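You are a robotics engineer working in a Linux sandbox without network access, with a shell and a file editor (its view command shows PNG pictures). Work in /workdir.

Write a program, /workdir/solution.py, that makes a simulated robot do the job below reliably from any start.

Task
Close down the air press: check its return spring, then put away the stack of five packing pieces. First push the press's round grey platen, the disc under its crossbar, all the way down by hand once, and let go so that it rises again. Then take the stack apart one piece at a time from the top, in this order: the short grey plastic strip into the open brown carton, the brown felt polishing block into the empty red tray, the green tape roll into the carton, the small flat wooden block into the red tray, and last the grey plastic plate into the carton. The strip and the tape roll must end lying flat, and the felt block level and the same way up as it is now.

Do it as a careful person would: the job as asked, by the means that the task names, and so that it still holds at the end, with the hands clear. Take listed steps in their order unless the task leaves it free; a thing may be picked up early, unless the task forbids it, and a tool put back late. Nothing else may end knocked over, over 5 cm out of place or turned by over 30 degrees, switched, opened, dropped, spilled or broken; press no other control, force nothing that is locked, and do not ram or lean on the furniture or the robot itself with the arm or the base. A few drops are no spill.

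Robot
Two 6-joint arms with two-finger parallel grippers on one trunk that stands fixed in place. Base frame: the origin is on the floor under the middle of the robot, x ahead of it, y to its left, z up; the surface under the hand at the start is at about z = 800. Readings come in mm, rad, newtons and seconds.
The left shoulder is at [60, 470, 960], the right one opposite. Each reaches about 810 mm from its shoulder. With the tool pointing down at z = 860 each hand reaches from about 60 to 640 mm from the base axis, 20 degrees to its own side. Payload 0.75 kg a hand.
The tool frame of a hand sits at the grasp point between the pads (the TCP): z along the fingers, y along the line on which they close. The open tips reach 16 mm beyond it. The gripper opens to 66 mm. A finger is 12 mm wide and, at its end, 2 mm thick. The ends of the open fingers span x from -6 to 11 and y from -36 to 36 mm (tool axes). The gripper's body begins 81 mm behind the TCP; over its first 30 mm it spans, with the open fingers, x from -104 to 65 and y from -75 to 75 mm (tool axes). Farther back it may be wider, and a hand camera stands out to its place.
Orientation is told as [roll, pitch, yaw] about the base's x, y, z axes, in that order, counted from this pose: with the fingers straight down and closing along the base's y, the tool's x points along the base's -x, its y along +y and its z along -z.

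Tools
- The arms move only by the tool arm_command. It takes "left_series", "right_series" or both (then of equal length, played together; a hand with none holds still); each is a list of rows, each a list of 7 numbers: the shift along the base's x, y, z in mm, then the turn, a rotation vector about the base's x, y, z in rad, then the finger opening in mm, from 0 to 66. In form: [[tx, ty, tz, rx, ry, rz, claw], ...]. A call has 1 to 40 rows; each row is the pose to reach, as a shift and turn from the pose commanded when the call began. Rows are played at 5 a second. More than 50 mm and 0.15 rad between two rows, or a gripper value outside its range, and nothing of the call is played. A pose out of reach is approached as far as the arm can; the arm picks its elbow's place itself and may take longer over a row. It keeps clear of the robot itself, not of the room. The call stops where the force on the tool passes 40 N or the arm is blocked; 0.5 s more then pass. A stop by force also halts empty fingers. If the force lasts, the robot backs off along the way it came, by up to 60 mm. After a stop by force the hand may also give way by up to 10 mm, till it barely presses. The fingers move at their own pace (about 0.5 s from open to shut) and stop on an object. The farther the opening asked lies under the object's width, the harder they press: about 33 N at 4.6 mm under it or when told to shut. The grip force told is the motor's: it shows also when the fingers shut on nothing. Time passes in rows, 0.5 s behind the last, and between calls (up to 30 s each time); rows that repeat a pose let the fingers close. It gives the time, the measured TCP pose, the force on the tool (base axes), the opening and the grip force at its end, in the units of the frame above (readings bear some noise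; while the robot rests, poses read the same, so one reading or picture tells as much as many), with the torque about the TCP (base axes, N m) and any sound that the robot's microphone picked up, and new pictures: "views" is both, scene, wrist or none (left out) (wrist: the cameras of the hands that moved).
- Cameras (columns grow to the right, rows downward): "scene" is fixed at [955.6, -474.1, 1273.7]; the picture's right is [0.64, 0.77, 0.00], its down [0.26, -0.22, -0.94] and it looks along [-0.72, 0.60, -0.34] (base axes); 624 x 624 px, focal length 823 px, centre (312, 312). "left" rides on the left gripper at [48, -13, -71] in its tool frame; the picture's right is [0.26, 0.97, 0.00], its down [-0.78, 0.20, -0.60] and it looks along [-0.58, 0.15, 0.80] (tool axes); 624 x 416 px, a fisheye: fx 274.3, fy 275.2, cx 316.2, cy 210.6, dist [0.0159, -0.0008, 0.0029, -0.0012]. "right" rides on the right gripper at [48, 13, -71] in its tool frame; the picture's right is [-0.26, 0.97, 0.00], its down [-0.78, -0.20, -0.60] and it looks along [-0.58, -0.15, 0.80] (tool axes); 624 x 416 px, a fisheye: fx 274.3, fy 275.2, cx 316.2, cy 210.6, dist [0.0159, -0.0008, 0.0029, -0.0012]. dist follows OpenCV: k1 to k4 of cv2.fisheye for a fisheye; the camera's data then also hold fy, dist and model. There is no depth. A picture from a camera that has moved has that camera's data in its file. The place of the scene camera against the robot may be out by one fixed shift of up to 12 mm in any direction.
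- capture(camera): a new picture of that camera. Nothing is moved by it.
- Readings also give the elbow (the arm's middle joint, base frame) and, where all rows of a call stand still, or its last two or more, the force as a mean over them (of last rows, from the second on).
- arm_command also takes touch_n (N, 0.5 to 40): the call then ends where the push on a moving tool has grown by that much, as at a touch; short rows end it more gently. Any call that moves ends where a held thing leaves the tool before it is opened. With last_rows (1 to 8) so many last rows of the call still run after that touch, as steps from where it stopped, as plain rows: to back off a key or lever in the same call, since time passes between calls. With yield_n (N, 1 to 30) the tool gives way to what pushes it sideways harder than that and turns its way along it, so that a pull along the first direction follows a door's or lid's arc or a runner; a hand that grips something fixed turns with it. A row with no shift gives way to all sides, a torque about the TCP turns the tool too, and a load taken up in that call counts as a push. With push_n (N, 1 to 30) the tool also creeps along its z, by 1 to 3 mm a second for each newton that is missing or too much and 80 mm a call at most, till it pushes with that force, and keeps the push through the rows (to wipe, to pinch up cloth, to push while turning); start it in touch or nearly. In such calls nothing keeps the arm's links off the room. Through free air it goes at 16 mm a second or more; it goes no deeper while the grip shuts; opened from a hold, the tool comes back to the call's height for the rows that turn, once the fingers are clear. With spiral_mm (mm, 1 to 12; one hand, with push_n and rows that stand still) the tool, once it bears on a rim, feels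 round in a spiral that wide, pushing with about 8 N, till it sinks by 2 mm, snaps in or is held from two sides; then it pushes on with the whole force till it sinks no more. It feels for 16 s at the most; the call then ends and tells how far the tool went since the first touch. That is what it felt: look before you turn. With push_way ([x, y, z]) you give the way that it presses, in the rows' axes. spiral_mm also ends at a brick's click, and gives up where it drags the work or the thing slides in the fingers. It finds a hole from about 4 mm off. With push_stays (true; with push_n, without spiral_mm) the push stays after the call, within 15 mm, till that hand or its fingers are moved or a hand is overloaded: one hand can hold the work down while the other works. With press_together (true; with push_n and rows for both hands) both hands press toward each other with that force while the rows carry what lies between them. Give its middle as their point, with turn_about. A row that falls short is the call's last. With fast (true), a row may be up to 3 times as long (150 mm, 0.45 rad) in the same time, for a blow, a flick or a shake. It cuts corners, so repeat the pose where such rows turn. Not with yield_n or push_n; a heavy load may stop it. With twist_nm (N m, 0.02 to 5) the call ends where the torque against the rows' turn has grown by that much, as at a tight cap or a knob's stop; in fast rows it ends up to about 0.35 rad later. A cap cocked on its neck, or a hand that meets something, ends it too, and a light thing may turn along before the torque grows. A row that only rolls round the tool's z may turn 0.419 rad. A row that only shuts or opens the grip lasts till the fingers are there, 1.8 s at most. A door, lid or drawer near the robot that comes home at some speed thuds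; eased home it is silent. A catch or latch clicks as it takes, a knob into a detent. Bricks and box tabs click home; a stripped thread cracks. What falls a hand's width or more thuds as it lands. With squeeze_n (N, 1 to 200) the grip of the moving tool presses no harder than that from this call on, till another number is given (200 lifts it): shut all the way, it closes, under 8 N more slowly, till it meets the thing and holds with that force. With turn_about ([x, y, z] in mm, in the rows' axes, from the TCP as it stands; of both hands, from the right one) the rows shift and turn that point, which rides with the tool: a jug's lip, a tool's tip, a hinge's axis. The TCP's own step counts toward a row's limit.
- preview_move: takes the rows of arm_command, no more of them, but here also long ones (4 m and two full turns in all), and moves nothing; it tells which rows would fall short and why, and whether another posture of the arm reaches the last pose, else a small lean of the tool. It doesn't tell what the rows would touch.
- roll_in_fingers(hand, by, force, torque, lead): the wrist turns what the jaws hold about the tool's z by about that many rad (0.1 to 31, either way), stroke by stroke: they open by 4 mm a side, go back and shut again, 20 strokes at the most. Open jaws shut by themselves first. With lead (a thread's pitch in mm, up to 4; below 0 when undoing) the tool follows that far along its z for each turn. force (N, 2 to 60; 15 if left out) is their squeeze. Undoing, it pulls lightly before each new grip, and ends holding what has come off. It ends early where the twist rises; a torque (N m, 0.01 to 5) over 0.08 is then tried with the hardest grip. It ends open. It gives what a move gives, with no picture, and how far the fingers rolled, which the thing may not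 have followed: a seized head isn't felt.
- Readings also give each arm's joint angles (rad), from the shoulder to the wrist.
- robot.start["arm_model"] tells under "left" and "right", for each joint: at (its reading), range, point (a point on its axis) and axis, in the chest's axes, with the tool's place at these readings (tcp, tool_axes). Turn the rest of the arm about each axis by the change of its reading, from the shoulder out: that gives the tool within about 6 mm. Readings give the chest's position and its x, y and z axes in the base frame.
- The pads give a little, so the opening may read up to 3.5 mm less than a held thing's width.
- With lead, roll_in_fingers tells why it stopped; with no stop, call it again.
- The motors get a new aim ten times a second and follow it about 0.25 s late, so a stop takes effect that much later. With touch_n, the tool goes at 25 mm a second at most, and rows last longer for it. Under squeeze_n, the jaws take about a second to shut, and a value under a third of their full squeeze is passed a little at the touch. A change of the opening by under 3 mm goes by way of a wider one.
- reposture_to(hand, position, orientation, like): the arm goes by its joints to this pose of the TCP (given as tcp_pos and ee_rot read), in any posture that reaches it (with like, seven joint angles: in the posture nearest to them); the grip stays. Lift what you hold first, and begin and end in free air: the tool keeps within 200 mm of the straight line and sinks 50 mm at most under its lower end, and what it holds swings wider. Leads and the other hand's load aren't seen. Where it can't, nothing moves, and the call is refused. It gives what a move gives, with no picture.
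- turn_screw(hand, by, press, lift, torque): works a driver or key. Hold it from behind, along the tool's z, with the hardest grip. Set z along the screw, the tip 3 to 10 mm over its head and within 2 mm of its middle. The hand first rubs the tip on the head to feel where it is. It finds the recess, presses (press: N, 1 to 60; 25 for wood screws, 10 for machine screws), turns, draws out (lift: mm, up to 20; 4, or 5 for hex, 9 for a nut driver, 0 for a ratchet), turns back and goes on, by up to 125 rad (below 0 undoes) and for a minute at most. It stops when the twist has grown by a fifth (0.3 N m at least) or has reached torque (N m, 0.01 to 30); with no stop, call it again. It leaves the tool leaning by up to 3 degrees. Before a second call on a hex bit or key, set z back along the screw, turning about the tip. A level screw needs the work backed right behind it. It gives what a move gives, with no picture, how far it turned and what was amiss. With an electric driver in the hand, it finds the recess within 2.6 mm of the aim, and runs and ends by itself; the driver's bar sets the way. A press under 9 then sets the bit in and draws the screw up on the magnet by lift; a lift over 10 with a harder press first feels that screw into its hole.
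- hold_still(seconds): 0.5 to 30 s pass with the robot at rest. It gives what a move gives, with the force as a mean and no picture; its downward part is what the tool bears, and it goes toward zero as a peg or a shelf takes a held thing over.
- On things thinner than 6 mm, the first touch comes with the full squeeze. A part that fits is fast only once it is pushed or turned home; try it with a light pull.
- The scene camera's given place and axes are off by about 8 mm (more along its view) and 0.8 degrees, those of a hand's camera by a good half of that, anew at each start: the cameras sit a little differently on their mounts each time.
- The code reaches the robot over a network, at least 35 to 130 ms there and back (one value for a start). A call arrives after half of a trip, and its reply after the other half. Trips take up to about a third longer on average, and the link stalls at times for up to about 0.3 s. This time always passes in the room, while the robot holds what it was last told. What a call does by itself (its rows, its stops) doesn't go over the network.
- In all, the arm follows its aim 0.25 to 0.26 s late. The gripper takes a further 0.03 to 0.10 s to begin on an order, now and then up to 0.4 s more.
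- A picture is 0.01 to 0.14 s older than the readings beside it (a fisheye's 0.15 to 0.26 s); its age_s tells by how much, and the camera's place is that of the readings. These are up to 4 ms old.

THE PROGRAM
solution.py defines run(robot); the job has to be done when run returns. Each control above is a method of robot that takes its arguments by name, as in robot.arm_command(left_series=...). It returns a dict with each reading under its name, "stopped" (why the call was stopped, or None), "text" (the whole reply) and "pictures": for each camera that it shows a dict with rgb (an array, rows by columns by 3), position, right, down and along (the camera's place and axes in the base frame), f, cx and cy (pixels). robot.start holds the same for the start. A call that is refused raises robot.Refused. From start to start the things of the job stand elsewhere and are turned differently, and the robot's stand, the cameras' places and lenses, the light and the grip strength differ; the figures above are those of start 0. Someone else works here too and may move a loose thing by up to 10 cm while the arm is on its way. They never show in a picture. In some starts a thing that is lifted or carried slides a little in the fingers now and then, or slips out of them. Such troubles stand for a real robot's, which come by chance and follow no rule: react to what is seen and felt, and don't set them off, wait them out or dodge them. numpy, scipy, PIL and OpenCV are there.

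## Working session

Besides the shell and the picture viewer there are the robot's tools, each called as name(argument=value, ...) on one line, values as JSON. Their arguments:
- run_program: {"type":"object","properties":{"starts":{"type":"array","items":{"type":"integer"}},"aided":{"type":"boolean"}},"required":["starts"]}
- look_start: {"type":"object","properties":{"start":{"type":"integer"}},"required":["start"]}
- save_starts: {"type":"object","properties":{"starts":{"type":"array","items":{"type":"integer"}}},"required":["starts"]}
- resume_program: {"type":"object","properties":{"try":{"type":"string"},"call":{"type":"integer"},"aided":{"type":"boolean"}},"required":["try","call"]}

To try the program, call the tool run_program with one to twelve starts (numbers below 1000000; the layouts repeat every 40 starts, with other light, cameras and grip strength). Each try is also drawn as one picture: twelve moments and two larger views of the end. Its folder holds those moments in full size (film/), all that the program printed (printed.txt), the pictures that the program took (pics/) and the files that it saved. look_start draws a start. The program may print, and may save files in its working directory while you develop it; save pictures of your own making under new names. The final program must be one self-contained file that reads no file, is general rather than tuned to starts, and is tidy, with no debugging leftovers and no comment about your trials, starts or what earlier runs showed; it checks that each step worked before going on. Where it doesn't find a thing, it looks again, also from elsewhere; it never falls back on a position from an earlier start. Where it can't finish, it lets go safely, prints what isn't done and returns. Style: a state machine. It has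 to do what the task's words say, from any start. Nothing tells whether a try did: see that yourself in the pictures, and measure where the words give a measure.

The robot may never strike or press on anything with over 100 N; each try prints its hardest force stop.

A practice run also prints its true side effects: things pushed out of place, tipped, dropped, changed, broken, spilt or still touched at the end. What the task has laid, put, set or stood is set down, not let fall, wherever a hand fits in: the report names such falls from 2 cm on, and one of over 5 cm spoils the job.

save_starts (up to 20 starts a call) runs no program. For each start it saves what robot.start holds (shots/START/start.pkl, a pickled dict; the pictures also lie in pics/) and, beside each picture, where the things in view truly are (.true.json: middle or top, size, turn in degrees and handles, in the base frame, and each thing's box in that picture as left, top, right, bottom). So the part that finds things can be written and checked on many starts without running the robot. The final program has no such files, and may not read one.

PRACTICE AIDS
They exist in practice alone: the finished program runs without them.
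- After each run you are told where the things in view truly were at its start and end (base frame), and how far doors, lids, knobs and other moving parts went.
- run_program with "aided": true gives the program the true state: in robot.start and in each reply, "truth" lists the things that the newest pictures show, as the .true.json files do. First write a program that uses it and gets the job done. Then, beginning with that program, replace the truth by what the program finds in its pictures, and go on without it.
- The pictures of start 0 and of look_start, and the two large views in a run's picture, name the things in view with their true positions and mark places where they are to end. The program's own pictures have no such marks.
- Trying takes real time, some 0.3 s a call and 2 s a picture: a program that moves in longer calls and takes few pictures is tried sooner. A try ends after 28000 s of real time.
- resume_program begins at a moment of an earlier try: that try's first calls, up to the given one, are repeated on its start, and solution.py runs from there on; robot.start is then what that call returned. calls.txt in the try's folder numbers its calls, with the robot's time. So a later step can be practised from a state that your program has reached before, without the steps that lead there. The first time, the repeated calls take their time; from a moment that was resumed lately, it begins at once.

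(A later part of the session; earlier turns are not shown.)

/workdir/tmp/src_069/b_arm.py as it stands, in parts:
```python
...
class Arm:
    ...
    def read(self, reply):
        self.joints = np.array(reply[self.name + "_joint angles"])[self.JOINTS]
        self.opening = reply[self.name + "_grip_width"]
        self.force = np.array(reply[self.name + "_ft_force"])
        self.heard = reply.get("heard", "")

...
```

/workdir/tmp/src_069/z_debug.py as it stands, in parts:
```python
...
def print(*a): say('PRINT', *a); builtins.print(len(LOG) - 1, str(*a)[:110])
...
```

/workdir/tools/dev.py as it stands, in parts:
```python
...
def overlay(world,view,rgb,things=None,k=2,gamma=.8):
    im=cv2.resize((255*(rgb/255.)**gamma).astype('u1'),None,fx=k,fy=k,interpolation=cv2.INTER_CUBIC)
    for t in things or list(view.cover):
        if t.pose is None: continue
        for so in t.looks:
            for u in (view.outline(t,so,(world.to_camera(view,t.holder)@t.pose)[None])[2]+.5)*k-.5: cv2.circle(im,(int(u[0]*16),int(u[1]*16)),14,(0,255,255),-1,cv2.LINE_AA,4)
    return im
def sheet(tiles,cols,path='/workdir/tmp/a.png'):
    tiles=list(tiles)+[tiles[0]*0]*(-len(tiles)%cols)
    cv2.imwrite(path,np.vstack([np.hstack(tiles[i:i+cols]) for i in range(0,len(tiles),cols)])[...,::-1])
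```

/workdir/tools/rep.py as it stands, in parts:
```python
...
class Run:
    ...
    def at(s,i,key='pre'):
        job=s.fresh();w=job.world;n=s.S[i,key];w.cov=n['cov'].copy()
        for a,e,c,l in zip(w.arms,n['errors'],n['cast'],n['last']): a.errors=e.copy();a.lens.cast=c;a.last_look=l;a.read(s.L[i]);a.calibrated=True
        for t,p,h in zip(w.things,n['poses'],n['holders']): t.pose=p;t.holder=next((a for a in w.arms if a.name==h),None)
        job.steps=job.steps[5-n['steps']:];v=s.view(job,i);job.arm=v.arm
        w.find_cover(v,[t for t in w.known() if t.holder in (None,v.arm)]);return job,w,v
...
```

run_program(starts=[330,331,332,333,335,336,337,338,340,341,344,346])

```text
start 330: the program ran to its end; ended at 493 s after 169 calls; force stops 0; side effects: none; picture: runs/071_start330/film.png
truly, at the start (base frame, mm): press platen middle [651.0, -143.0, 946.0], slid to -0.0 (shut 0.0, open 70.0); short grey plastic strip middle [360.0, -130.0, 882.0], turned -90.0 degrees; coaster carton middle [392.0, 32.0, 822.0], turned 166.0 degrees; felt polishing block middle [360.0, -130.0, 858.0], turned -90.0 degrees; red parts tray middle [329.0, -285.0, 816.0], turned 15.0 degrees; insulating tape middle [360.0, -130.0, 832.0], turned -90.0 degrees; wooden packing piece middle [360.0, -130.0, 819.0], turned -90.0 degrees; grey plastic plate middle [360.0, -130.0, 807.0], turned -90.0 degrees; cork pad middle [565.0, 415.0, 811.0], turned -90.0 degrees; cork pad middle [566.0, 413.0, 808.0], turned -93.0 degrees; cork pad middle [565.0, 416.0, 805.0], turned -88.0 degrees; green cork tray middle [565.0, 415.0, 809.0], turned -90.0 degrees; clamp pad middle [527.0, -234.0, 830.0], slid to -0.0 (shut 0.0, open 30.0); grooved pine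 coaster middle [555.0, 555.0, 806.0], turned -82.0 degrees; pine blank middle [569.0, 262.0, 834.0], turned -89.0 degrees; pine blank middle [570.0, 264.0, 822.0], turned -90.0 degrees
truly, at the end (base frame, mm): press platen middle [651.0, -143.0, 946.0], slid to -0.0 (shut 0.0, open 70.0); short grey plastic strip middle [411.0, 25.0, 812.0], turned -130.0 degrees; coaster carton middle [392.0, 32.0, 822.0], turned 166.0 degrees; felt polishing block middle [316.0, -309.0, 820.0], turned 145.0 degrees; red parts tray middle [329.0, -285.0, 816.0], turned 15.0 degrees; insulating tape middle [378.0, 56.0, 813.0], turned -132.0 degrees; wooden packing piece middle [351.0, -265.0, 808.0], turned -37.0 degrees; grey plastic plate middle [387.0, 38.0, 830.0], turned -104.0 degrees; clear acrylic offcut middle [444.0, -504.0, 755.0], turned -108.0 degrees; long grey plastic bar middle [520.0, -581.0, 809.0], turned -90.0 degrees; cork pad middle [565.0, 415.0, 811.0], turned -90.0 degrees; green cork tray middle [565.0, 415.0, 809.0], turned -90.0 degrees; grooved pine coaster middle [555.0, 555.0, 806.0], turned -82.0 degrees; cork scrap middle [627.0, -489.0, 879.0], turned -90.0 degrees; clamp pad middle [527.0, -234.0, 830.0], slid to -0.0 (shut 0.0, open 30.0); tools drawer middle [356.0, 507.0, 675.0], slid to 0.0 (shut 0.0, open 340.0)
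truly, parts that move: press platen slides from 0 (shut) to 70 (open) mm: -0 at the start, -0 to -0 on the way, -0 at the end; clamp pad slides from 0 (shut) to 30 (open) mm: -0 at the start, -0 to -0 on the way, -0 at the end; fittings drawer slides from 0 (shut) to 340 (open) mm: 0 at the start, 0 to 0 on the way, 0 at the end; transfer pusher slides from 0 (shut) to 122 (open) mm: -0 at the start, -0 to -0 on the way, -0 at the end; tools drawer slides from 0 (shut) to 340 (open) mm: 0 at the start, 0 to 0 on the way, 0 at the end
22 fake strip 72
47 Setback in 'reach': the felt block is not seen where it should be
70 Setback in 'carry': dropped
103 fake red tray 82
136 Setback in 'carry': dropped
169 The job is done.

start 331: the program ran to its end; ended at 572 s after 204 calls; force stops 0; side effects: none; picture: runs/071_start331/film.png
truly, at the start (base frame, mm): press platen middle [651.0, -93.0, 946.0], slid to -0.0 (shut 0.0, open 70.0); short grey plastic strip middle [360.0, -80.0, 882.0], turned -90.0 degrees; coaster carton middle [341.0, 95.0, 822.0], turned 158.0 degrees; felt polishing block middle [360.0, -80.0, 858.0], turned -90.0 degrees; red parts tray middle [323.0, -251.0, 816.0], turned -102.0 degrees; insulating tape middle [360.0, -80.0, 832.0], turned -90.0 degrees; wooden packing piece middle [360.0, -80.0, 819.0], turned -90.0 degrees; grey plastic plate middle [360.0, -80.0, 807.0], turned -90.0 degrees; clamp pad middle [527.0, -184.0, 830.0], slid to -0.0 (shut 0.0, open 30.0); pine blank middle [572.0, 197.0, 834.0], turned -88.0 degrees; pine blank middle [571.0, 197.0, 822.0], turned -88.0 degrees; pine blank middle [572.0, 197.0, 810.0], turned -90.0 degrees; grooved pine coaster middle [669.0, -214.0, 864.0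], turned -90.0 degrees; fittings drawer middle [356.0, -7.0, 675.0], slid to 0.0 (shut 0.0, open 340.0); black suction head middle [653.0, -345.0, 885.0], turned -90.0 degrees; blue parts box middle [570.0, 255.0, 822.0], turned -90.0 degrees
truly, at the end (base frame, mm): press platen middle [651.0, -93.0, 946.0], slid to -0.0 (shut 0.0, open 70.0); short grey plastic strip middle [320.0, 102.0, 812.0], turned 89.0 degrees; coaster carton middle [341.0, 95.0, 822.0], turned 158.0 degrees; felt polishing block middle [314.0, -222.0, 820.0], turned 29.0 degrees; red parts tray middle [320.0, -253.0, 816.0], turned -103.0 degrees; insulating tape middle [367.0, 104.0, 813.0], turned -44.0 degrees; wooden packing piece middle [328.0, -279.0, 808.0], turned -151.0 degrees; grey plastic plate middle [349.0, 99.0, 830.0], turned 155.0 degrees; clear acrylic offcut middle [444.0, -454.0, 755.0], turned -108.0 degrees; long grey plastic bar middle [520.0, -531.0, 809.0], turned -90.0 degrees; cork scrap middle [607.0, -437.0, 879.0], turned -90.0 degrees; pine blank middle [569.0, 312.0, 834.0], turned -89.0 degrees; mill door middle [474.0, -823.0, 1110.0], turned to 0.0 degrees (shut 0.0, open 110.0); cork scrap middle [627.0, -439.0, 879.0], turned -90.0 degrees
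truly, parts that move: press platen slides from 0 (shut) to 70 (open) mm: -0 at the start, -0 to -0 on the way, -0 at the end; clamp pad slides from 0 (shut) to 30 (open) mm: -0 at the start, -0 to -0 on the way, -0 at the end; fittings drawer slides from 0 (shut) to 340 (open) mm: 0 at the start, 0 to 0 on the way, 0 at the end; transfer pusher slides from 0 (shut) to 122 (open) mm: -0 at the start, -0 to -0 on the way, -0 at the end; mill door turns from 0 (shut) to 110 (open) degrees: 0 at the start, 0 to 0 on the way, 0 at the end; packing drawer slides from 0 (shut) to 340 (open) mm: 0 at the start, 0 to 0 on the way, 0 at the end
63 Setback in 'carry': dropped
116 Setback in 'carry': dropped
152 fake wooden block 72
175 fake carton 42
204 The job is done.

start 332: the program ran to its end; ended at 679 s after 236 calls; force stops 0; side effects: none; picture: runs/071_start332/film.png
truly, at the start (base frame, mm): press platen middle [701.0, -93.0, 946.0], slid to -0.0 (shut 0.0, open 70.0); short grey plastic strip middle [410.0, -80.0, 882.0], turned -90.0 degrees; coaster carton middle [431.0, 130.0, 822.0], turned 83.0 degrees; felt polishing block middle [410.0, -80.0, 858.0], turned -90.0 degrees; red parts tray middle [378.0, -245.0, 816.0], turned -113.0 degrees; insulating tape middle [410.0, -80.0, 832.0], turned -90.0 degrees; wooden packing piece middle [410.0, -80.0, 819.0], turned -90.0 degrees; grey plastic plate middle [410.0, -80.0, 807.0], turned -90.0 degrees; clamp pad middle [577.0, -184.0, 830.0], slid to -0.0 (shut 0.0, open 30.0)
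truly, at the end (base frame, mm): press platen middle [701.0, -93.0, 946.0], slid to -0.0 (shut 0.0, open 70.0); short grey plastic strip middle [434.0, 151.0, 812.0], turned 7.0 degrees; coaster carton middle [434.0, 129.0, 822.0], turned 84.0 degrees; felt polishing block middle [382.0, -274.0, 820.0], turned 18.0 degrees; red parts tray middle [378.0, -245.0, 816.0], turned -113.0 degrees; insulating tape middle [448.0, 108.0, 813.0], turned -5.0 degrees; wooden packing piece middle [378.0, -215.0, 808.0], turned 17.0 degrees; grey plastic plate middle [410.0, -74.0, 807.0], turned -90.0 degrees; clear acrylic offcut middle [494.0, -454.0, 755.0], turned -108.0 degrees; long grey plastic bar middle [570.0, -531.0, 809.0], turned -90.0 degrees
truly, parts that move: press platen slides from 0 (shut) to 70 (open) mm: -0 at the start, -0 to -0 on the way, -0 at the end; clamp pad slides from 0 (shut) to 30 (open) mm: -0 at the start, -0 to -0 on the way, -0 at the end; fittings drawer slides from 0 (shut) to 340 (open) mm: 0 at the start, 0 to 0 on the way, 0 at the end; transfer pusher slides from 0 (shut) to 122 (open) mm: -0 at the start, -0 to -0 on the way, -0 at the end; packing drawer slides from 0 (shut) to 340 (open) mm: 0 at the start, 0 to 0 on the way, 0 at the end
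60 Setback in 'carry': dropped
110 Setback in 'carry': dropped
145 fake red tray 89
169 fake plate 60
172 Setback in 'choose_grasp': no way is found to bring the plate into the carton
185 Setback in 'choose_grasp': no way is found to bring the plate into the carton
197 Setback in 'choose_grasp': no way is found to bring the plate into the carton
209 Setback in 'choose_grasp': no way is found to bring the plate into the carton
221 Setback in 'choose_grasp': no way is found to bring the plate into the carton
233 Setback in 'choose_grasp': no way is found to bring the plate into the carton
236 Not done: the plate is not laid in the carton.

start 333: the program ran to its end; ended at 507 s after 173 calls; force stops 0; side effects: none; picture: runs/071_start333/film.png
truly, at the start (base frame, mm): press platen middle [651.0, -93.0, 946.0], slid to -0.0 (shut 0.0, open 70.0); short grey plastic strip middle [360.0, -80.0, 882.0], turned -90.0 degrees; coaster carton middle [375.0, 99.0, 822.0], turned -28.0 degrees; felt polishing block middle [360.0, -80.0, 858.0], turned -90.0 degrees; red parts tray middle [321.0, -216.0, 816.0], turned 2.0 degrees; insulating tape middle [360.0, -80.0, 832.0], turned -90.0 degrees; wooden packing piece middle [360.0, -80.0, 819.0], turned -90.0 degrees; grey plastic plate middle [360.0, -80.0, 807.0], turned -90.0 degrees; clamp pad middle [527.0, -184.0, 830.0], slid to -0.0 (shut 0.0, open 30.0); pine blank middle [572.0, 197.0, 834.0], turned -88.0 degrees; pine blank middle [571.0, 197.0, 822.0], turned -88.0 degrees; pine blank middle [572.0, 197.0, 810.0], turned -90.0 degrees
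truly, at the end (base frame, mm): press platen middle [651.0, -93.0, 946.0], slid to -0.0 (shut 0.0, open 70.0); short grey plastic strip middle [388.0, 89.0, 812.0], turned -137.0 degrees; coaster carton middle [377.0, 97.0, 822.0], turned -27.0 degrees; felt polishing block middle [298.0, -236.0, 820.0], turned -57.0 degrees; red parts tray middle [322.0, -222.0, 816.0], turned 2.0 degrees; insulating tape middle [369.0, 126.0, 813.0], turned -16.0 degrees; wooden packing piece middle [349.0, -210.0, 808.0], turned -56.0 degrees; grey plastic plate middle [379.0, 91.0, 830.0], turned -25.0 degrees; clear acrylic offcut middle [444.0, -454.0, 755.0], turned -108.0 degrees; long grey plastic bar middle [520.0, -531.0, 809.0], turned -90.0 degrees; cork scrap middle [607.0, -438.0, 879.0], turned -90.0 degrees; mill door middle [474.0, -823.0, 1110.0], turned to 0.0 degrees (shut 0.0, open 110.0); cork scrap middle [627.0, -439.0, 879.0], turned -90.0 degrees; pine blank middle [569.0, 312.0, 834.0], turned -89.0 degrees
truly, parts that move: press platen slides from 0 (shut) to 70 (open) mm: -0 at the start, -0 to -0 on the way, -0 at the end; clamp pad slides from 0 (shut) to 30 (open) mm: -0 at the start, -0 to -0 on the way, -0 at the end; fittings drawer slides from 0 (shut) to 340 (open) mm: 0 at the start, 0 to 0 on the way, 0 at the end; transfer pusher slides from 0 (shut) to 122 (open) mm: -0 at the start, -0 to -0 on the way, -0 at the end; mill door turns from 0 (shut) to 110 (open) degrees: 0 at the start, 0 to 0 on the way, 0 at the end
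42 fake felt block 42
82 Setback in 'carry': dropped
121 fake red tray 45
158 Setback in 'carry': dropped
173 The job is done.

start 335: the program ran to its end; ended at 503 s after 178 calls; force stops 0; side effects: none; picture: runs/071_start335/film.png
truly, at the start (base frame, mm): press platen middle [651.0, -93.0, 946.0], slid to -0.0 (shut 0.0, open 70.0); short grey plastic strip middle [360.0, -80.0, 882.0], turned -90.0 degrees; coaster carton middle [386.0, 65.0, 822.0], turned 135.0 degrees; felt polishing block middle [360.0, -80.0, 858.0], turned -90.0 degrees; red parts tray middle [329.0, -277.0, 816.0], turned 178.0 degrees; insulating tape middle [360.0, -80.0, 832.0], turned -90.0 degrees; wooden packing piece middle [360.0, -80.0, 819.0], turned -90.0 degrees; grey plastic plate middle [360.0, -80.0, 807.0], turned -90.0 degrees; clamp pad middle [527.0, -184.0, 830.0], slid to -0.0 (shut 0.0, open 30.0); black suction head middle [653.0, -345.0, 885.0], turned -90.0 degrees; clear acrylic offcut middle [444.0, -454.0, 755.0], turned -108.0 degrees; cork scrap middle [627.0, -439.0, 879.0], turned -90.0 degrees; pine blank middle [572.0, 197.0, 834.0], turned -88.0 degrees; grooved pine coaster middle [669.0, -214.0, 864.0], turned -90.0 degrees; pine blank middle [571.0, 197.0, 822.0], turned -88.0 degrees; transfer pusher middle [681.0, -319.0, 873.0], slid to -0.0 (shut 0.0, open 122.0)
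truly, at the end (base frame, mm): press platen middle [651.0, -93.0, 946.0], slid to -0.0 (shut 0.0, open 70.0); short grey plastic strip middle [368.0, 80.0, 812.0], turned -115.0 degrees; coaster carton middle [387.0, 64.0, 822.0], turned 135.0 degrees; felt polishing block middle [355.0, -263.0, 820.0], turned 129.0 degrees; red parts tray middle [329.0, -277.0, 816.0], turned 178.0 degrees; insulating tape middle [412.0, 63.0, 813.0], turned 121.0 degrees; wooden packing piece middle [304.0, -291.0, 808.0], turned -53.0 degrees; grey plastic plate middle [394.0, 68.0, 830.0], turned -39.0 degrees; clear acrylic offcut middle [444.0, -454.0, 755.0], turned -108.0 degrees; long grey plastic bar middle [520.0, -531.0, 809.0], turned -90.0 degrees; mill door middle [474.0, -823.0, 1110.0], turned to 0.0 degrees (shut 0.0, open 110.0); pine blank middle [569.0, 312.0, 834.0], turned -89.0 degrees; cork scrap middle [627.0, -439.0, 879.0], turned -90.0 degrees
truly, parts that move: press platen slides from 0 (shut) to 70 (open) mm: -0 at the start, -0 to -0 on the way, -0 at the end; clamp pad slides from 0 (shut) to 30 (open) mm: -0 at the start, -0 to -0 on the way, -0 at the end; transfer pusher slides from 0 (shut) to 122 (open) mm: -0 at the start, -0 to -0 on the way, -0 at the end; fittings drawer slides from 0 (shut) to 340 (open) mm: 0 at the start, 0 to 0 on the way, 0 at the end; mill door turns from 0 (shut) to 110 (open) degrees: 0 at the start, 0 to 0 on the way, 0 at the end
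22 fake carton 65
44 fake felt block 51
85 Setback in 'carry': dropped
140 Setback in 'carry': dropped
178 The job is done.

start 336: the program ran to its end; ended at 509 s after 169 calls; force stops 0; side effects: none; picture: runs/071_start336/film.png
truly, at the start (base frame, mm): press platen middle [651.0, -43.0, 946.0], slid to -0.0 (shut 0.0, open 70.0); short grey plastic strip middle [360.0, -30.0, 882.0], turned -90.0 degrees; coaster carton middle [352.0, 192.0, 822.0], turned -160.0 degrees; felt polishing block middle [360.0, -30.0, 858.0], turned -90.0 degrees; red parts tray middle [291.0, -226.0, 816.0], turned 175.0 degrees; insulating tape middle [360.0, -30.0, 832.0], turned -90.0 degrees; wooden packing piece middle [360.0, -30.0, 819.0], turned -90.0 degrees; grey plastic plate middle [360.0, -30.0, 807.0], turned -90.0 degrees; clamp pad middle [527.0, -134.0, 830.0], slid to -0.0 (shut 0.0, open 30.0); pine blank middle [572.0, 247.0, 834.0], turned -88.0 degrees; pine blank middle [571.0, 247.0, 822.0], turned -88.0 degrees; fittings drawer middle [356.0, 43.0, 675.0], slid to 0.0 (shut 0.0, open 340.0); pine blank middle [572.0, 247.0, 810.0], turned -90.0 degrees
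truly, at the end (base frame, mm): press platen middle [651.0, -43.0, 946.0], slid to -0.0 (shut 0.0, open 70.0); short grey plastic strip middle [347.0, 205.0, 812.0], turned 175.0 degrees; coaster carton middle [353.0, 191.0, 822.0], turned -160.0 degrees; felt polishing block middle [316.0, -215.0, 820.0], turned 125.0 degrees; red parts tray middle [291.0, -226.0, 816.0], turned 175.0 degrees; insulating tape middle [339.0, 164.0, 813.0], turned 94.0 degrees; wooden packing piece middle [264.0, -236.0, 808.0], turned 123.0 degrees; grey plastic plate middle [348.0, 183.0, 830.0], turned 113.0 degrees; mill door middle [474.0, -773.0, 1110.0], turned to 0.0 degrees (shut 0.0, open 110.0); clear acrylic offcut middle [444.0, -404.0, 755.0], turned -108.0 degrees; long grey plastic bar middle [520.0, -481.0, 809.0], turned -90.0 degrees; pine blank middle [569.0, 362.0, 834.0], turned -89.0 degrees; cork scrap middle [607.0, -388.0, 879.0], turned -90.0 degrees; pine blank middle [571.0, 364.0, 822.0], turned -91.0 degrees; green cork tray middle [565.0, 515.0, 809.0], turned -90.0 degrees; pine blank middle [570.0, 362.0, 810.0], turned -88.0 degrees
truly, parts that move: press platen slides from 0 (shut) to 70 (open) mm: -0 at the start, -0 to -0 on the way, -0 at the end; clamp pad slides from 0 (shut) to 30 (open) mm: -0 at the start, -0 to -0 on the way, -0 at the end; fittings drawer slides from 0 (shut) to 340 (open) mm: 0 at the start, 0 to 0 on the way, 0 at the end; transfer pusher slides from 0 (shut) to 122 (open) mm: -0 at the start, -0 to -0 on the way, -0 at the end; mill door turns from 0 (shut) to 110 (open) degrees: 0 at the start, 0 to 0 on the way, 0 at the end; packing drawer slides from 0 (shut) to 340 (open) mm: 0 at the start, 0 to 0 on the way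, 0 at the end
35 Setback in 'carry': dropped
48 fake felt block 79
83 Setback in 'carry': dropped
120 fake red tray 45
169 The job is done.

start 337: the program ran to its end; ended at 772 s after 249 calls; force stops 0; side effects: none; picture: runs/071_start337/film.png
truly, at the start (base frame, mm): press platen middle [651.0, -93.0, 946.0], slid to -0.0 (shut 0.0, open 70.0); short grey plastic strip middle [360.0, -80.0, 882.0], turned -90.0 degrees; coaster carton middle [366.0, 98.0, 822.0], turned 55.0 degrees; felt polishing block middle [360.0, -80.0, 858.0], turned -90.0 degrees; red parts tray middle [316.0, -274.0, 816.0], turned 178.0 degrees; insulating tape middle [360.0, -80.0, 832.0], turned -90.0 degrees; wooden packing piece middle [360.0, -80.0, 819.0], turned -90.0 degrees; grey plastic plate middle [360.0, -80.0, 807.0], turned -90.0 degrees; clamp pad middle [527.0, -184.0, 830.0], slid to -0.0 (shut 0.0, open 30.0); black suction head middle [653.0, -345.0, 885.0], turned -90.0 degrees; grooved pine coaster middle [669.0, -214.0, 864.0], turned -90.0 degrees; pine blank middle [572.0, 197.0, 834.0], turned -88.0 degrees; cork scrap middle [627.0, -439.0, 879.0], turned -90.0 degrees; transfer pusher middle [681.0, -319.0, 873.0], slid to -0.0 (shut 0.0, open 122.0); pine blank middle [571.0, 197.0, 822.0], turned -88.0 degrees; clear acrylic offcut middle [444.0, -454.0, 755.0], turned -108.0 degrees
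truly, at the end (base frame, mm): press platen middle [651.0, -93.0, 946.0], slid to -0.0 (shut 0.0, open 70.0); short grey plastic strip middle [345.0, 107.0, 812.0], turned -105.0 degrees; coaster carton middle [366.0, 98.0, 822.0], turned 55.0 degrees; felt polishing block middle [287.0, -289.0, 820.0], turned 129.0 degrees; red parts tray middle [313.0, -271.0, 816.0], turned 179.0 degrees; insulating tape middle [394.0, 103.0, 813.0], turned -50.0 degrees; wooden packing piece middle [341.0, -261.0, 808.0], turned 129.0 degrees; grey plastic plate middle [365.0, -81.0, 807.0], turned -91.0 degrees; clear acrylic offcut middle [444.0, -454.0, 755.0], turned -108.0 degrees; long grey plastic bar middle [520.0, -531.0, 809.0], turned -90.0 degrees; cork scrap middle [607.0, -437.0, 879.0], turned -90.0 degrees; mill door middle [474.0, -823.0, 1110.0], turned to 0.0 degrees (shut 0.0, open 110.0); pine blank middle [569.0, 312.0, 834.0], turned -89.0 degrees; cork scrap middle [627.0, -439.0, 879.0], turned -90.0 degrees; pine blank middle [570.0, 314.0, 822.0], turned -90.0 degrees
truly, parts that move: press platen slides from 0 (shut) to 70 (open) mm: -0 at the start, -0 to -0 on the way, -0 at the end; clamp pad slides from 0 (shut) to 30 (open) mm: -0 at the start, -0 to -0 on the way, -0 at the end; transfer pusher slides from 0 (shut) to 122 (open) mm: -0 at the start, -0 to -0 on the way, -0 at the end; fittings drawer slides from 0 (shut) to 340 (open) mm: 0 at the start, 0 to 0 on the way, 0 at the end; mill door turns from 0 (shut) to 110 (open) degrees: 0 at the start, 0 to 0 on the way, 0 at the end
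48 fake red tray 64
87 Setback in 'carry': dropped
127 fake wooden block 51
153 Setback in 'reach': the plate is not seen where it should be
169 Setback in 'reach': the plate is not seen where it should be
185 Setback in 'reach': the plate is not seen where it should be
214 Setback in 'carry': dropped
230 Setback in 'reach': the plate is not seen where it should be
246 Setback in 'reach': the plate is not seen where it should be
249 Not done: the plate is not laid in the carton.

start 338: the program ran to its end; ended at 501 s after 184 calls; force stops 0; side effects: none; picture: runs/071_start338/film.png
truly, at the start (base frame, mm): press platen middle [651.0, -143.0, 946.0], slid to -0.0 (shut 0.0, open 70.0); short grey plastic strip middle [360.0, -130.0, 882.0], turned -90.0 degrees; coaster carton middle [392.0, 29.0, 822.0], turned -34.0 degrees; felt polishing block middle [360.0, -130.0, 858.0], turned -90.0 degrees; red parts tray middle [330.0, -314.0, 816.0], turned -167.0 degrees; insulating tape middle [360.0, -130.0, 832.0], turned -90.0 degrees; wooden packing piece middle [360.0, -130.0, 819.0], turned -90.0 degrees; grey plastic plate middle [360.0, -130.0, 807.0], turned -90.0 degrees; clamp pad middle [527.0, -234.0, 830.0], slid to -0.0 (shut 0.0, open 30.0); pine blank middle [572.0, 147.0, 834.0], turned -88.0 degrees; pine blank middle [571.0, 147.0, 822.0], turned -88.0 degrees; blue parts box middle [570.0, 205.0, 822.0], turned -90.0 degrees; fittings drawer middle [356.0, -57.0, 675.0], slid to 0.0 (shut 0.0, open 340.0)
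truly, at the end (base frame, mm): press platen middle [651.0, -143.0, 946.0], slid to -0.0 (shut 0.0, open 70.0); short grey plastic strip middle [405.0, 13.0, 812.0], turned 26.0 degrees; coaster carton middle [392.0, 29.0, 822.0], turned -34.0 degrees; felt polishing block middle [352.0, -296.0, 820.0], turned 136.0 degrees; red parts tray middle [330.0, -313.0, 816.0], turned -166.0 degrees; insulating tape middle [387.0, 57.0, 813.0], turned 140.0 degrees; wooden packing piece middle [304.0, -328.0, 808.0], turned 45.0 degrees; grey plastic plate middle [390.0, 37.0, 830.0], turned -124.0 degrees; clear acrylic offcut middle [444.0, -504.0, 755.0], turned -108.0 degrees; long grey plastic bar middle [520.0, -581.0, 809.0], turned -90.0 degrees; cork pad middle [565.0, 415.0, 811.0], turned -90.0 degrees; green cork tray middle [565.0, 415.0, 809.0], turned -90.0 degrees; cork scrap middle [627.0, -489.0, 879.0], turned -90.0 degrees; clamp pad middle [527.0, -234.0, 830.0], slid to -0.0 (shut 0.0, open 30.0)
truly, parts that move: press platen slides from 0 (shut) to 70 (open) mm: -0 at the start, -0 to -0 on the way, -0 at the end; clamp pad slides from 0 (shut) to 30 (open) mm: -0 at the start, -0 to -0 on the way, -0 at the end; fittings drawer slides from 0 (shut) to 340 (open) mm: 0 at the start, 0 to 0 on the way, 0 at the end; tools drawer slides from 0 (shut) to 340 (open) mm: 0 at the start, 0 to 0 on the way, 0 at the end; transfer pusher slides from 0 (shut) to 122 (open) mm: -0 at the start, -0 to -0 on the way, -0 at the end; packing drawer slides from 0 (shut) to 340 (open) mm: 0 at the start, 0 to 0 on the way, 0 at the end
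37 Setback in 'carry': dropped
94 fake carton 81
130 Setback in 'carry': dropped
161 fake plate 52
184 The job is done.

start 340: the program ran to its end; ended at 501 s after 178 calls; force stops 0; side effects: none; picture: runs/071_start340/film.png
truly, at the start (base frame, mm): press platen middle [651.0, -93.0, 946.0], slid to -0.0 (shut 0.0, open 70.0); short grey plastic strip middle [360.0, -80.0, 882.0], turned -90.0 degrees; coaster carton middle [420.0, 44.0, 822.0], turned -80.0 degrees; felt polishing block middle [360.0, -80.0, 858.0], turned -90.0 degrees; red parts tray middle [320.0, -218.0, 816.0], turned -86.0 degrees; insulating tape middle [360.0, -80.0, 832.0], turned -90.0 degrees; wooden packing piece middle [360.0, -80.0, 819.0], turned -90.0 degrees; grey plastic plate middle [360.0, -80.0, 807.0], turned -90.0 degrees; clamp pad middle [527.0, -184.0, 830.0], slid to -0.0 (shut 0.0, open 30.0); pine blank middle [572.0, 197.0, 834.0], turned -88.0 degrees; pine blank middle [571.0, 197.0, 822.0], turned -88.0 degrees; grooved pine coaster middle [669.0, -214.0, 864.0], turned -90.0 degrees; pine blank middle [572.0, 197.0, 810.0], turned -90.0 degrees; black suction head middle [653.0, -345.0, 885.0], turned -90.0 degrees; blue parts box middle [570.0, 255.0, 822.0], turned -90.0 degrees; fittings drawer middle [356.0, -7.0, 675.0], slid to 0.0 (shut 0.0, open 340.0)
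truly, at the end (base frame, mm): press platen middle [651.0, -93.0, 946.0], slid to -0.0 (shut 0.0, open 70.0); short grey plastic strip middle [417.0, 63.0, 812.0], turned -150.0 degrees; coaster carton middle [423.0, 43.0, 822.0], turned -80.0 degrees; felt polishing block middle [342.0, -244.0, 820.0], turned -142.0 degrees; red parts tray middle [319.0, -219.0, 816.0], turned -86.0 degrees; insulating tape middle [445.0, 27.0, 813.0], turned -125.0 degrees; wooden packing piece middle [308.0, -194.0, 808.0], turned 37.0 degrees; grey plastic plate middle [431.0, 41.0, 830.0], turned -78.0 degrees; clear acrylic offcut middle [444.0, -454.0, 755.0], turned -108.0 degrees; long grey plastic bar middle [520.0, -531.0, 809.0], turned -90.0 degrees; cork scrap middle [607.0, -437.0, 879.0], turned -90.0 degrees; mill door middle [474.0, -823.0, 1110.0], turned to 0.0 degrees (shut 0.0, open 110.0); cork scrap middle [627.0, -439.0, 879.0], turned -90.0 degrees; green cork tray middle [565.0, 465.0, 809.0], turned -90.0 degrees; pine blank middle [569.0, 312.0, 834.0], turned -89.0 degrees; pine blank middle [570.0, 314.0, 822.0], turned -90.0 degrees
truly, parts that move: press platen slides from 0 (shut) to 70 (open) mm: -0 at the start, -0 to -0 on the way, -0 at the end; clamp pad slides from 0 (shut) to 30 (open) mm: -0 at the start, -0 to -0 on the way, -0 at the end; fittings drawer slides from 0 (shut) to 340 (open) mm: 0 at the start, 0 to 0 on the way, 0 at the end; transfer pusher slides from 0 (shut) to 122 (open) mm: -0 at the start, -0 to -0 on the way, -0 at the end; mill door turns from 0 (shut) to 110 (open) degrees: 0 at the start, 0 to 0 on the way, 0 at the end; tools drawer slides from 0 (shut) to 340 (open) mm: 0 at the start, 0 to 0 on the way,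 0 at the end; packing drawer slides from 0 (shut) to 340 (open) mm: 0 at the start, 0 to 0 on the way, 0 at the end
64 Setback in 'carry': dropped
76 fake tape roll 82
115 Setback in 'carry': dropped
150 fake carton 55
178 The job is done.

start 341: the program ran to its end; ended at 514 s after 168 calls; force stops 0; side effects: none; picture: runs/071_start341/film.png
truly, at the start (base frame, mm): press platen middle [651.0, -143.0, 946.0], slid to -0.0 (shut 0.0, open 70.0); short grey plastic strip middle [360.0, -130.0, 882.0], turned -90.0 degrees; coaster carton middle [408.0, 50.0, 822.0], turned -95.0 degrees; felt polishing block middle [360.0, -130.0, 858.0], turned -90.0 degrees; red parts tray middle [330.0, -279.0, 816.0], turned 72.0 degrees; insulating tape middle [360.0, -130.0, 832.0], turned -90.0 degrees; wooden packing piece middle [360.0, -130.0, 819.0], turned -90.0 degrees; grey plastic plate middle [360.0, -130.0, 807.0], turned -90.0 degrees; clamp pad middle [527.0, -234.0, 830.0], slid to -0.0 (shut 0.0, open 30.0); pine blank middle [572.0, 147.0, 834.0], turned -88.0 degrees; pine blank middle [571.0, 147.0, 822.0], turned -88.0 degrees; blue parts box middle [570.0, 205.0, 822.0], turned -90.0 degrees; pine blank middle [569.0, 262.0, 834.0], turned -89.0 degrees
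truly, at the end (base frame, mm): press platen middle [651.0, -143.0, 946.0], slid to -0.0 (shut 0.0, open 70.0); short grey plastic strip middle [386.0, 50.0, 812.0], turned 105.0 degrees; coaster carton middle [408.0, 50.0, 822.0], turned -95.0 degrees; felt polishing block middle [326.0, -249.0, 820.0], turned -158.0 degrees; red parts tray middle [330.0, -279.0, 816.0], turned 72.0 degrees; insulating tape middle [431.0, 68.0, 813.0], turned -10.0 degrees; wooden packing piece middle [344.0, -323.0, 808.0], turned -1.0 degrees; grey plastic plate middle [414.0, 49.0, 830.0], turned -95.0 degrees; clear acrylic offcut middle [444.0, -504.0, 755.0], turned -108.0 degrees; long grey plastic bar middle [520.0, -581.0, 809.0], turned -90.0 degrees; cork pad middle [565.0, 415.0, 811.0], turned -90.0 degrees; green cork tray middle [565.0, 415.0, 809.0], turned -90.0 degrees; cork scrap middle [627.0, -489.0, 879.0], turned -90.0 degrees; clamp pad middle [527.0, -234.0, 830.0], slid to -0.0 (shut 0.0, open 30.0)
truly, parts that move: press platen slides from 0 (shut) to 70 (open) mm: -0 at the start, -0 to -0 on the way, -0 at the end; clamp pad slides from 0 (shut) to 30 (open) mm: -0 at the start, -0 to -0 on the way, -0 at the end; tools drawer slides from 0 (shut) to 340 (open) mm: 0 at the start, 0 to 0 on the way, 0 at the end; fittings drawer slides from 0 (shut) to 340 (open) mm: 0 at the start, 0 to 0 on the way, 0 at the end; transfer pusher slides from 0 (shut) to 122 (open) mm: -0 at the start, -0 to -0 on the way, -0 at the end
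22 fake strip 43
28 Setback in 'reach': the strip is not seen where it should be
87 fake carton 66
121 Setback in 'carry': dropped
144 Setback in 'carry': dropped
168 The job is done.

start 344: the program ran to its end; ended at 466 s after 178 calls; force stops 0; side effects: none; picture: runs/071_start344/film.png
truly, at the start (base frame, mm): press platen middle [651.0, -93.0, 946.0], slid to -0.0 (shut 0.0, open 70.0); short grey plastic strip middle [360.0, -80.0, 882.0], turned -90.0 degrees; coaster carton middle [403.0, 120.0, 822.0], turned -97.0 degrees; felt polishing block middle [360.0, -80.0, 858.0], turned -90.0 degrees; red parts tray middle [313.0, -274.0, 816.0], turned 169.0 degrees; insulating tape middle [360.0, -80.0, 832.0], turned -90.0 degrees; wooden packing piece middle [360.0, -80.0, 819.0], turned -90.0 degrees; grey plastic plate middle [360.0, -80.0, 807.0], turned -90.0 degrees; clamp pad middle [527.0, -184.0, 830.0], slid to -0.0 (shut 0.0, open 30.0); pine blank middle [572.0, 197.0, 834.0], turned -88.0 degrees; pine blank middle [571.0, 197.0, 822.0], turned -88.0 degrees; pine blank middle [572.0, 197.0, 810.0], turned -90.0 degrees; black suction head middle [653.0, -345.0, 885.0], turned -90.0 degrees; grooved pine coaster middle [669.0, -214.0, 864.0], turned -90.0 degrees; fittings drawer middle [356.0, -7.0, 675.0], slid to 0.0 (shut 0.0, open 340.0)
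truly, at the end (base frame, mm): press platen middle [651.0, -93.0, 946.0], slid to -0.0 (shut 0.0, open 70.0); short grey plastic strip middle [398.0, 98.0, 812.0], turned -28.0 degrees; coaster carton middle [403.0, 120.0, 822.0], turned -97.0 degrees; felt polishing block middle [338.0, -269.0, 820.0], turned -71.0 degrees; red parts tray middle [313.0, -274.0, 816.0], turned 169.0 degrees; insulating tape middle [424.0, 138.0, 813.0], turned 31.0 degrees; wooden packing piece middle [283.0, -276.0, 808.0], turned -162.0 degrees; grey plastic plate middle [414.0, 121.0, 830.0], turned -96.0 degrees; clear acrylic offcut middle [444.0, -454.0, 755.0], turned -108.0 degrees; long grey plastic bar middle [520.0, -531.0, 809.0], turned -90.0 degrees; mill door middle [474.0, -823.0, 1110.0], turned to 0.0 degrees (shut 0.0, open 110.0); pine blank middle [569.0, 312.0, 834.0], turned -89.0 degrees; cork scrap middle [627.0, -439.0, 879.0], turned -90.0 degrees; pine blank middle [570.0, 314.0, 822.0], turned -90.0 degrees
truly, parts that move: press platen slides from 0 (shut) to 70 (open) mm: -0 at the start, -0 to -0 on the way, -0 at the end; clamp pad slides from 0 (shut) to 30 (open) mm: -0 at the start, -0 to -0 on the way, -0 at the end; fittings drawer slides from 0 (shut) to 340 (open) mm: 0 at the start, 0 to 0 on the way, 0 at the end; transfer pusher slides from 0 (shut) to 122 (open) mm: -0 at the start, -0 to -0 on the way, -0 at the end; mill door turns from 0 (shut) to 110 (open) degrees: 0 at the start, 0 to 0 on the way, 0 at the end; packing drawer slides from 0 (shut) to 340 (open) mm: 0 at the start, 0 to 0 on the way, 0 at the end
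67 Setback in 'carry': dropped
79 fake carton 55
118 Setback in 'carry': dropped
154 fake plate 81
178 The job is done.

start 346: the program ran to its end; ended at 603 s after 217 calls; force stops 0; side effects: none; picture: runs/071_start346/film.png
truly, at the start (base frame, mm): press platen middle [651.0, -93.0, 946.0], slid to -0.0 (shut 0.0, open 70.0); short grey plastic strip middle [360.0, -80.0, 882.0], turned -90.0 degrees; coaster carton middle [394.0, 143.0, 822.0], turned 20.0 degrees; felt polishing block middle [360.0, -80.0, 858.0], turned -90.0 degrees; red parts tray middle [317.0, -242.0, 816.0], turned -174.0 degrees; insulating tape middle [360.0, -80.0, 832.0], turned -90.0 degrees; wooden packing piece middle [360.0, -80.0, 819.0], turned -90.0 degrees; grey plastic plate middle [360.0, -80.0, 807.0], turned -90.0 degrees; clamp pad middle [527.0, -184.0, 830.0], slid to -0.0 (shut 0.0, open 30.0); pine blank middle [572.0, 197.0, 834.0], turned -88.0 degrees; pine blank middle [571.0, 197.0, 822.0], turned -88.0 degrees; pine blank middle [572.0, 197.0, 810.0], turned -90.0 degrees; black suction head middle [653.0, -345.0, 885.0], turned -90.0 degrees; grooved pine coaster middle [669.0, -214.0, 864.0], turned -90.0 degrees; fittings drawer middle [356.0, -7.0, 675.0], slid to 0.0 (shut 0.0, open 340.0)
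truly, at the end (base frame, mm): press platen middle [651.0, -93.0, 946.0], slid to -0.0 (shut 0.0, open 70.0); short grey plastic strip middle [384.0, 160.0, 812.0], turned 42.0 degrees; coaster carton middle [394.0, 143.0, 822.0], turned 20.0 degrees; felt polishing block middle [341.0, -226.0, 820.0], turned -44.0 degrees; red parts tray middle [320.0, -246.0, 816.0], turned -174.0 degrees; insulating tape middle [419.0, 133.0, 813.0], turned 65.0 degrees; wooden packing piece middle [291.0, -258.0, 808.0], turned -50.0 degrees; grey plastic plate middle [402.0, 148.0, 830.0], turned 100.0 degrees; clear acrylic offcut middle [444.0, -454.0, 755.0], turned -108.0 degrees; long grey plastic bar middle [520.0, -531.0, 809.0], turned -90.0 degrees; cork scrap middle [607.0, -437.0, 879.0], turned -90.0 degrees; cork pad middle [565.0, 465.0, 811.0], turned -90.0 degrees; cork pad middle [566.0, 463.0, 808.0], turned -93.0 degrees; mill door middle [474.0, -823.0, 1110.0], turned to 0.0 degrees (shut 0.0, open 110.0); cork pad middle [565.0, 466.0, 805.0], turned -88.0 degrees; green cork tray middle [565.0, 465.0, 809.0], turned -90.0 degrees
truly, parts that move: press platen slides from 0 (shut) to 70 (open) mm: -0 at the start, -0 to -0 on the way, -0 at the end; clamp pad slides from 0 (shut) to 30 (open) mm: -0 at the start, -0 to -0 on the way, -0 at the end; fittings drawer slides from 0 (shut) to 340 (open) mm: 0 at the start, 0 to 0 on the way, 0 at the end; transfer pusher slides from 0 (shut) to 122 (open) mm: -0 at the start, -0 to -0 on the way, -0 at the end; mill door turns from 0 (shut) to 110 (open) degrees: 0 at the start, 0 to 0 on the way, 0 at the end; packing drawer slides from 0 (shut) to 340 (open) mm: 0 at the start, 0 to 0 on the way, 0 at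 the end
63 Setback in 'carry': dropped
100 fake carton 46
126 fake wooden block 70
134 Setback in 'reach': the wooden block is not seen where it should be
180 Setback in 'carry': dropped
217 The job is done.
```

```bash
cd /workdir; sed -n '/PLAN plate/,$p' runs/071_start337/notes.txt | grep -v -E "locate (red|carton)|survey" | cut -c1-140 | head -24; echo; sed -n '/FAKEMOVE plate/,$p' runs/071_start332/notes.txt | grep -v -E "locate (red|carton)" | cut -c1-150 | head -8; grep -E "laid|PLAN" runs/071_start332/notes.txt | cut -c1-150;  cat > tmp/g1.py <<'E'
import sys
exec(open('tools/rep.py').read().split("if __name")[0])
T=[]
for a in sys.argv[1:]:
    r,i=a.split(':');i=int(i);R=Run(r);job,w,v=R.at(i,'post');print(v.lens.cast*100)
    T+=[overlay(w,v,v.rgb,k=1),np.dstack([v.colours['grey']*255]*3).astype('u1')]
sheet(T,2)
E
python tmp/g1.py 071_start337:153 071_start332:172
```

```text
151 PLAN plate left w51 m5.6 [363.  -67.5 818.3] y90 t23
153  look re:60/63 ca:72/103 pl!167/600
153 PRINT Setback in 'reach': the plate is not seen where it should be
166 locate plate 5 True [362.7 -77.  807.2] y90 t0 [1146. 1206.]
167 PLAN plate left w51 m5.4 [362.6 -67.8 818. ] y90 t23
169  look re:60/63 ca:72/109 pl!184/604
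169 PRINT Setback in 'reach': the plate is not seen where it should be
182 locate plate 5 True [363.2 -76.5 807.2] y90 t1 [1012. 1072.]
183 PLAN plate left w51 m5.4 [363.2 -67.2 818. ] y91 t23
185  look re:62/69 ca:81/113 pl!136/594
185 PRINT Setback in 'reach': the plate is not seen where it should be
198 locate plate 5 True [363.6 -76.9 807.3] y-90 t1 [1177. 1226.]
199 PLAN plate left w51 m5.4 [363.7 -74.  821.5] y-89 t28
201  look re:144/178 fe:91/102 pl:423/466 pr:170/226
206  look re:139/158 fe:94/94 pl:496/566 pr:122/194
209  grasp w50.2 miss [ 0.7 -1.5  1.5]
211  look re:92/117 pl:623/683 pr:156/195 [-0.2  1.8 -0.1 -0.  -0.1 -0.1]
214 DROP plate 1 18 [367.9 -79.1 857.9] y-90 t1
214 PRINT Setback in 'carry': dropped
227 locate plate 5 True [368.5 -78.1 807.3] y-90 t1 [1118. 1189.]
228 PLAN plate left w51 m5.4 [368.7 -68.9 818.1] y90 t23
230  look ca:65/99 pl!214/614
230 PRINT Setback in 'reach': the plate is not seen where it should be
243 locate plate 5 True [368.5 -78.2 807.1] y90 t1 [1137. 1202.]

169 FAKEMOVE plate true [413.  -82.  807.5] y90 t0 by [ 49.2 -34.5   0. ]
170 PLAN plate left w51 m3.2 [ 461.  -107.3  820.5] y-82 t52
172 MOVED plate [566.6 -82.7 807.5] y91 t0
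172  look re:263/284 pl:137/146 pr:196/199
172 PRINT Setback in 'choose_grasp': no way is found to bring the plate into the carton
185 survey red t[ 380.4 -249.5  815.9] y-114 t0; carto[438.8 127.5 822.4] y-7 t0; strip[438.7 149.4 811.3] y-173 t1; press[710.9 -97.8 800. ] y-0 t0 t
185 PRINT Setback in 'choose_grasp': no way is found to bring the plate into the carton
197 survey red t[ 380.6 -249.3  815.9] y-114 t0; carto[439.  127.2 822.4] y-7 t0; strip[438.8 149.3 811.3] y-173 t1; press[710.9 -97.8 800. ] y-0 t0 t
22 PLAN strip left w18 m1.8 [412.8 -79.8 895.9] y-90 t34
45  laid [438.4 150.6 810.4] y-172 t2 cont [435.2 128.1 822.5] y-6 t0 off [-3.4 -1.7 -0.3 -0.   1.9  1.4] gaps [8.4 5.6] t154
46 PLAN felt block right w40 m8.5 [413.  -79.3 865.9] y90 t6
74 PLAN felt block right w40 m8.6 [413.9 -86.  865.6] y-89 t1
95  laid [ 382.  -278.8  821.7] y-162 t1 cont [ 378.3 -249.1  816. ] y-114 t0 off [ 0.5 -0.8  3.  -1.1  0.4 -0.2] gaps [12.  12.2] t288
96 PLAN tape roll left w12 m4.3 [390.4 -89.2 847.9] y-75 t29
124 PLAN tape roll left w12 m4.8 [420.4   7.2 821.6] y164 t17
145  laid [454.2 103.8 812. ] y127 t8 cont [437.9 128.4 822.5] y-7 t0 off [-1.1 -2.5 -0.4  5.3  5.5 -0.2] gaps [ 5.4 12.4] t418
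146 PLAN wooden block right w43 m9.2 [415.4 -82.5 834.4] y-1 t11
169  laid [ 379.8 -219.7  807.4] y-163 t1 cont [ 379.7 -250.2  815.9] y-114 t0 off [ 1.2  1.1  0.5 -1.  -0.7  0.1] gaps [12.5 12.3] t472
170 PLAN plate left w51 m3.2 [ 461.  -107.3  820.5] y-82 t52
236 PRINT Not done: the plate is not laid in the carton.
[ 7.7 -8.6]
[10.  -8.1]
```

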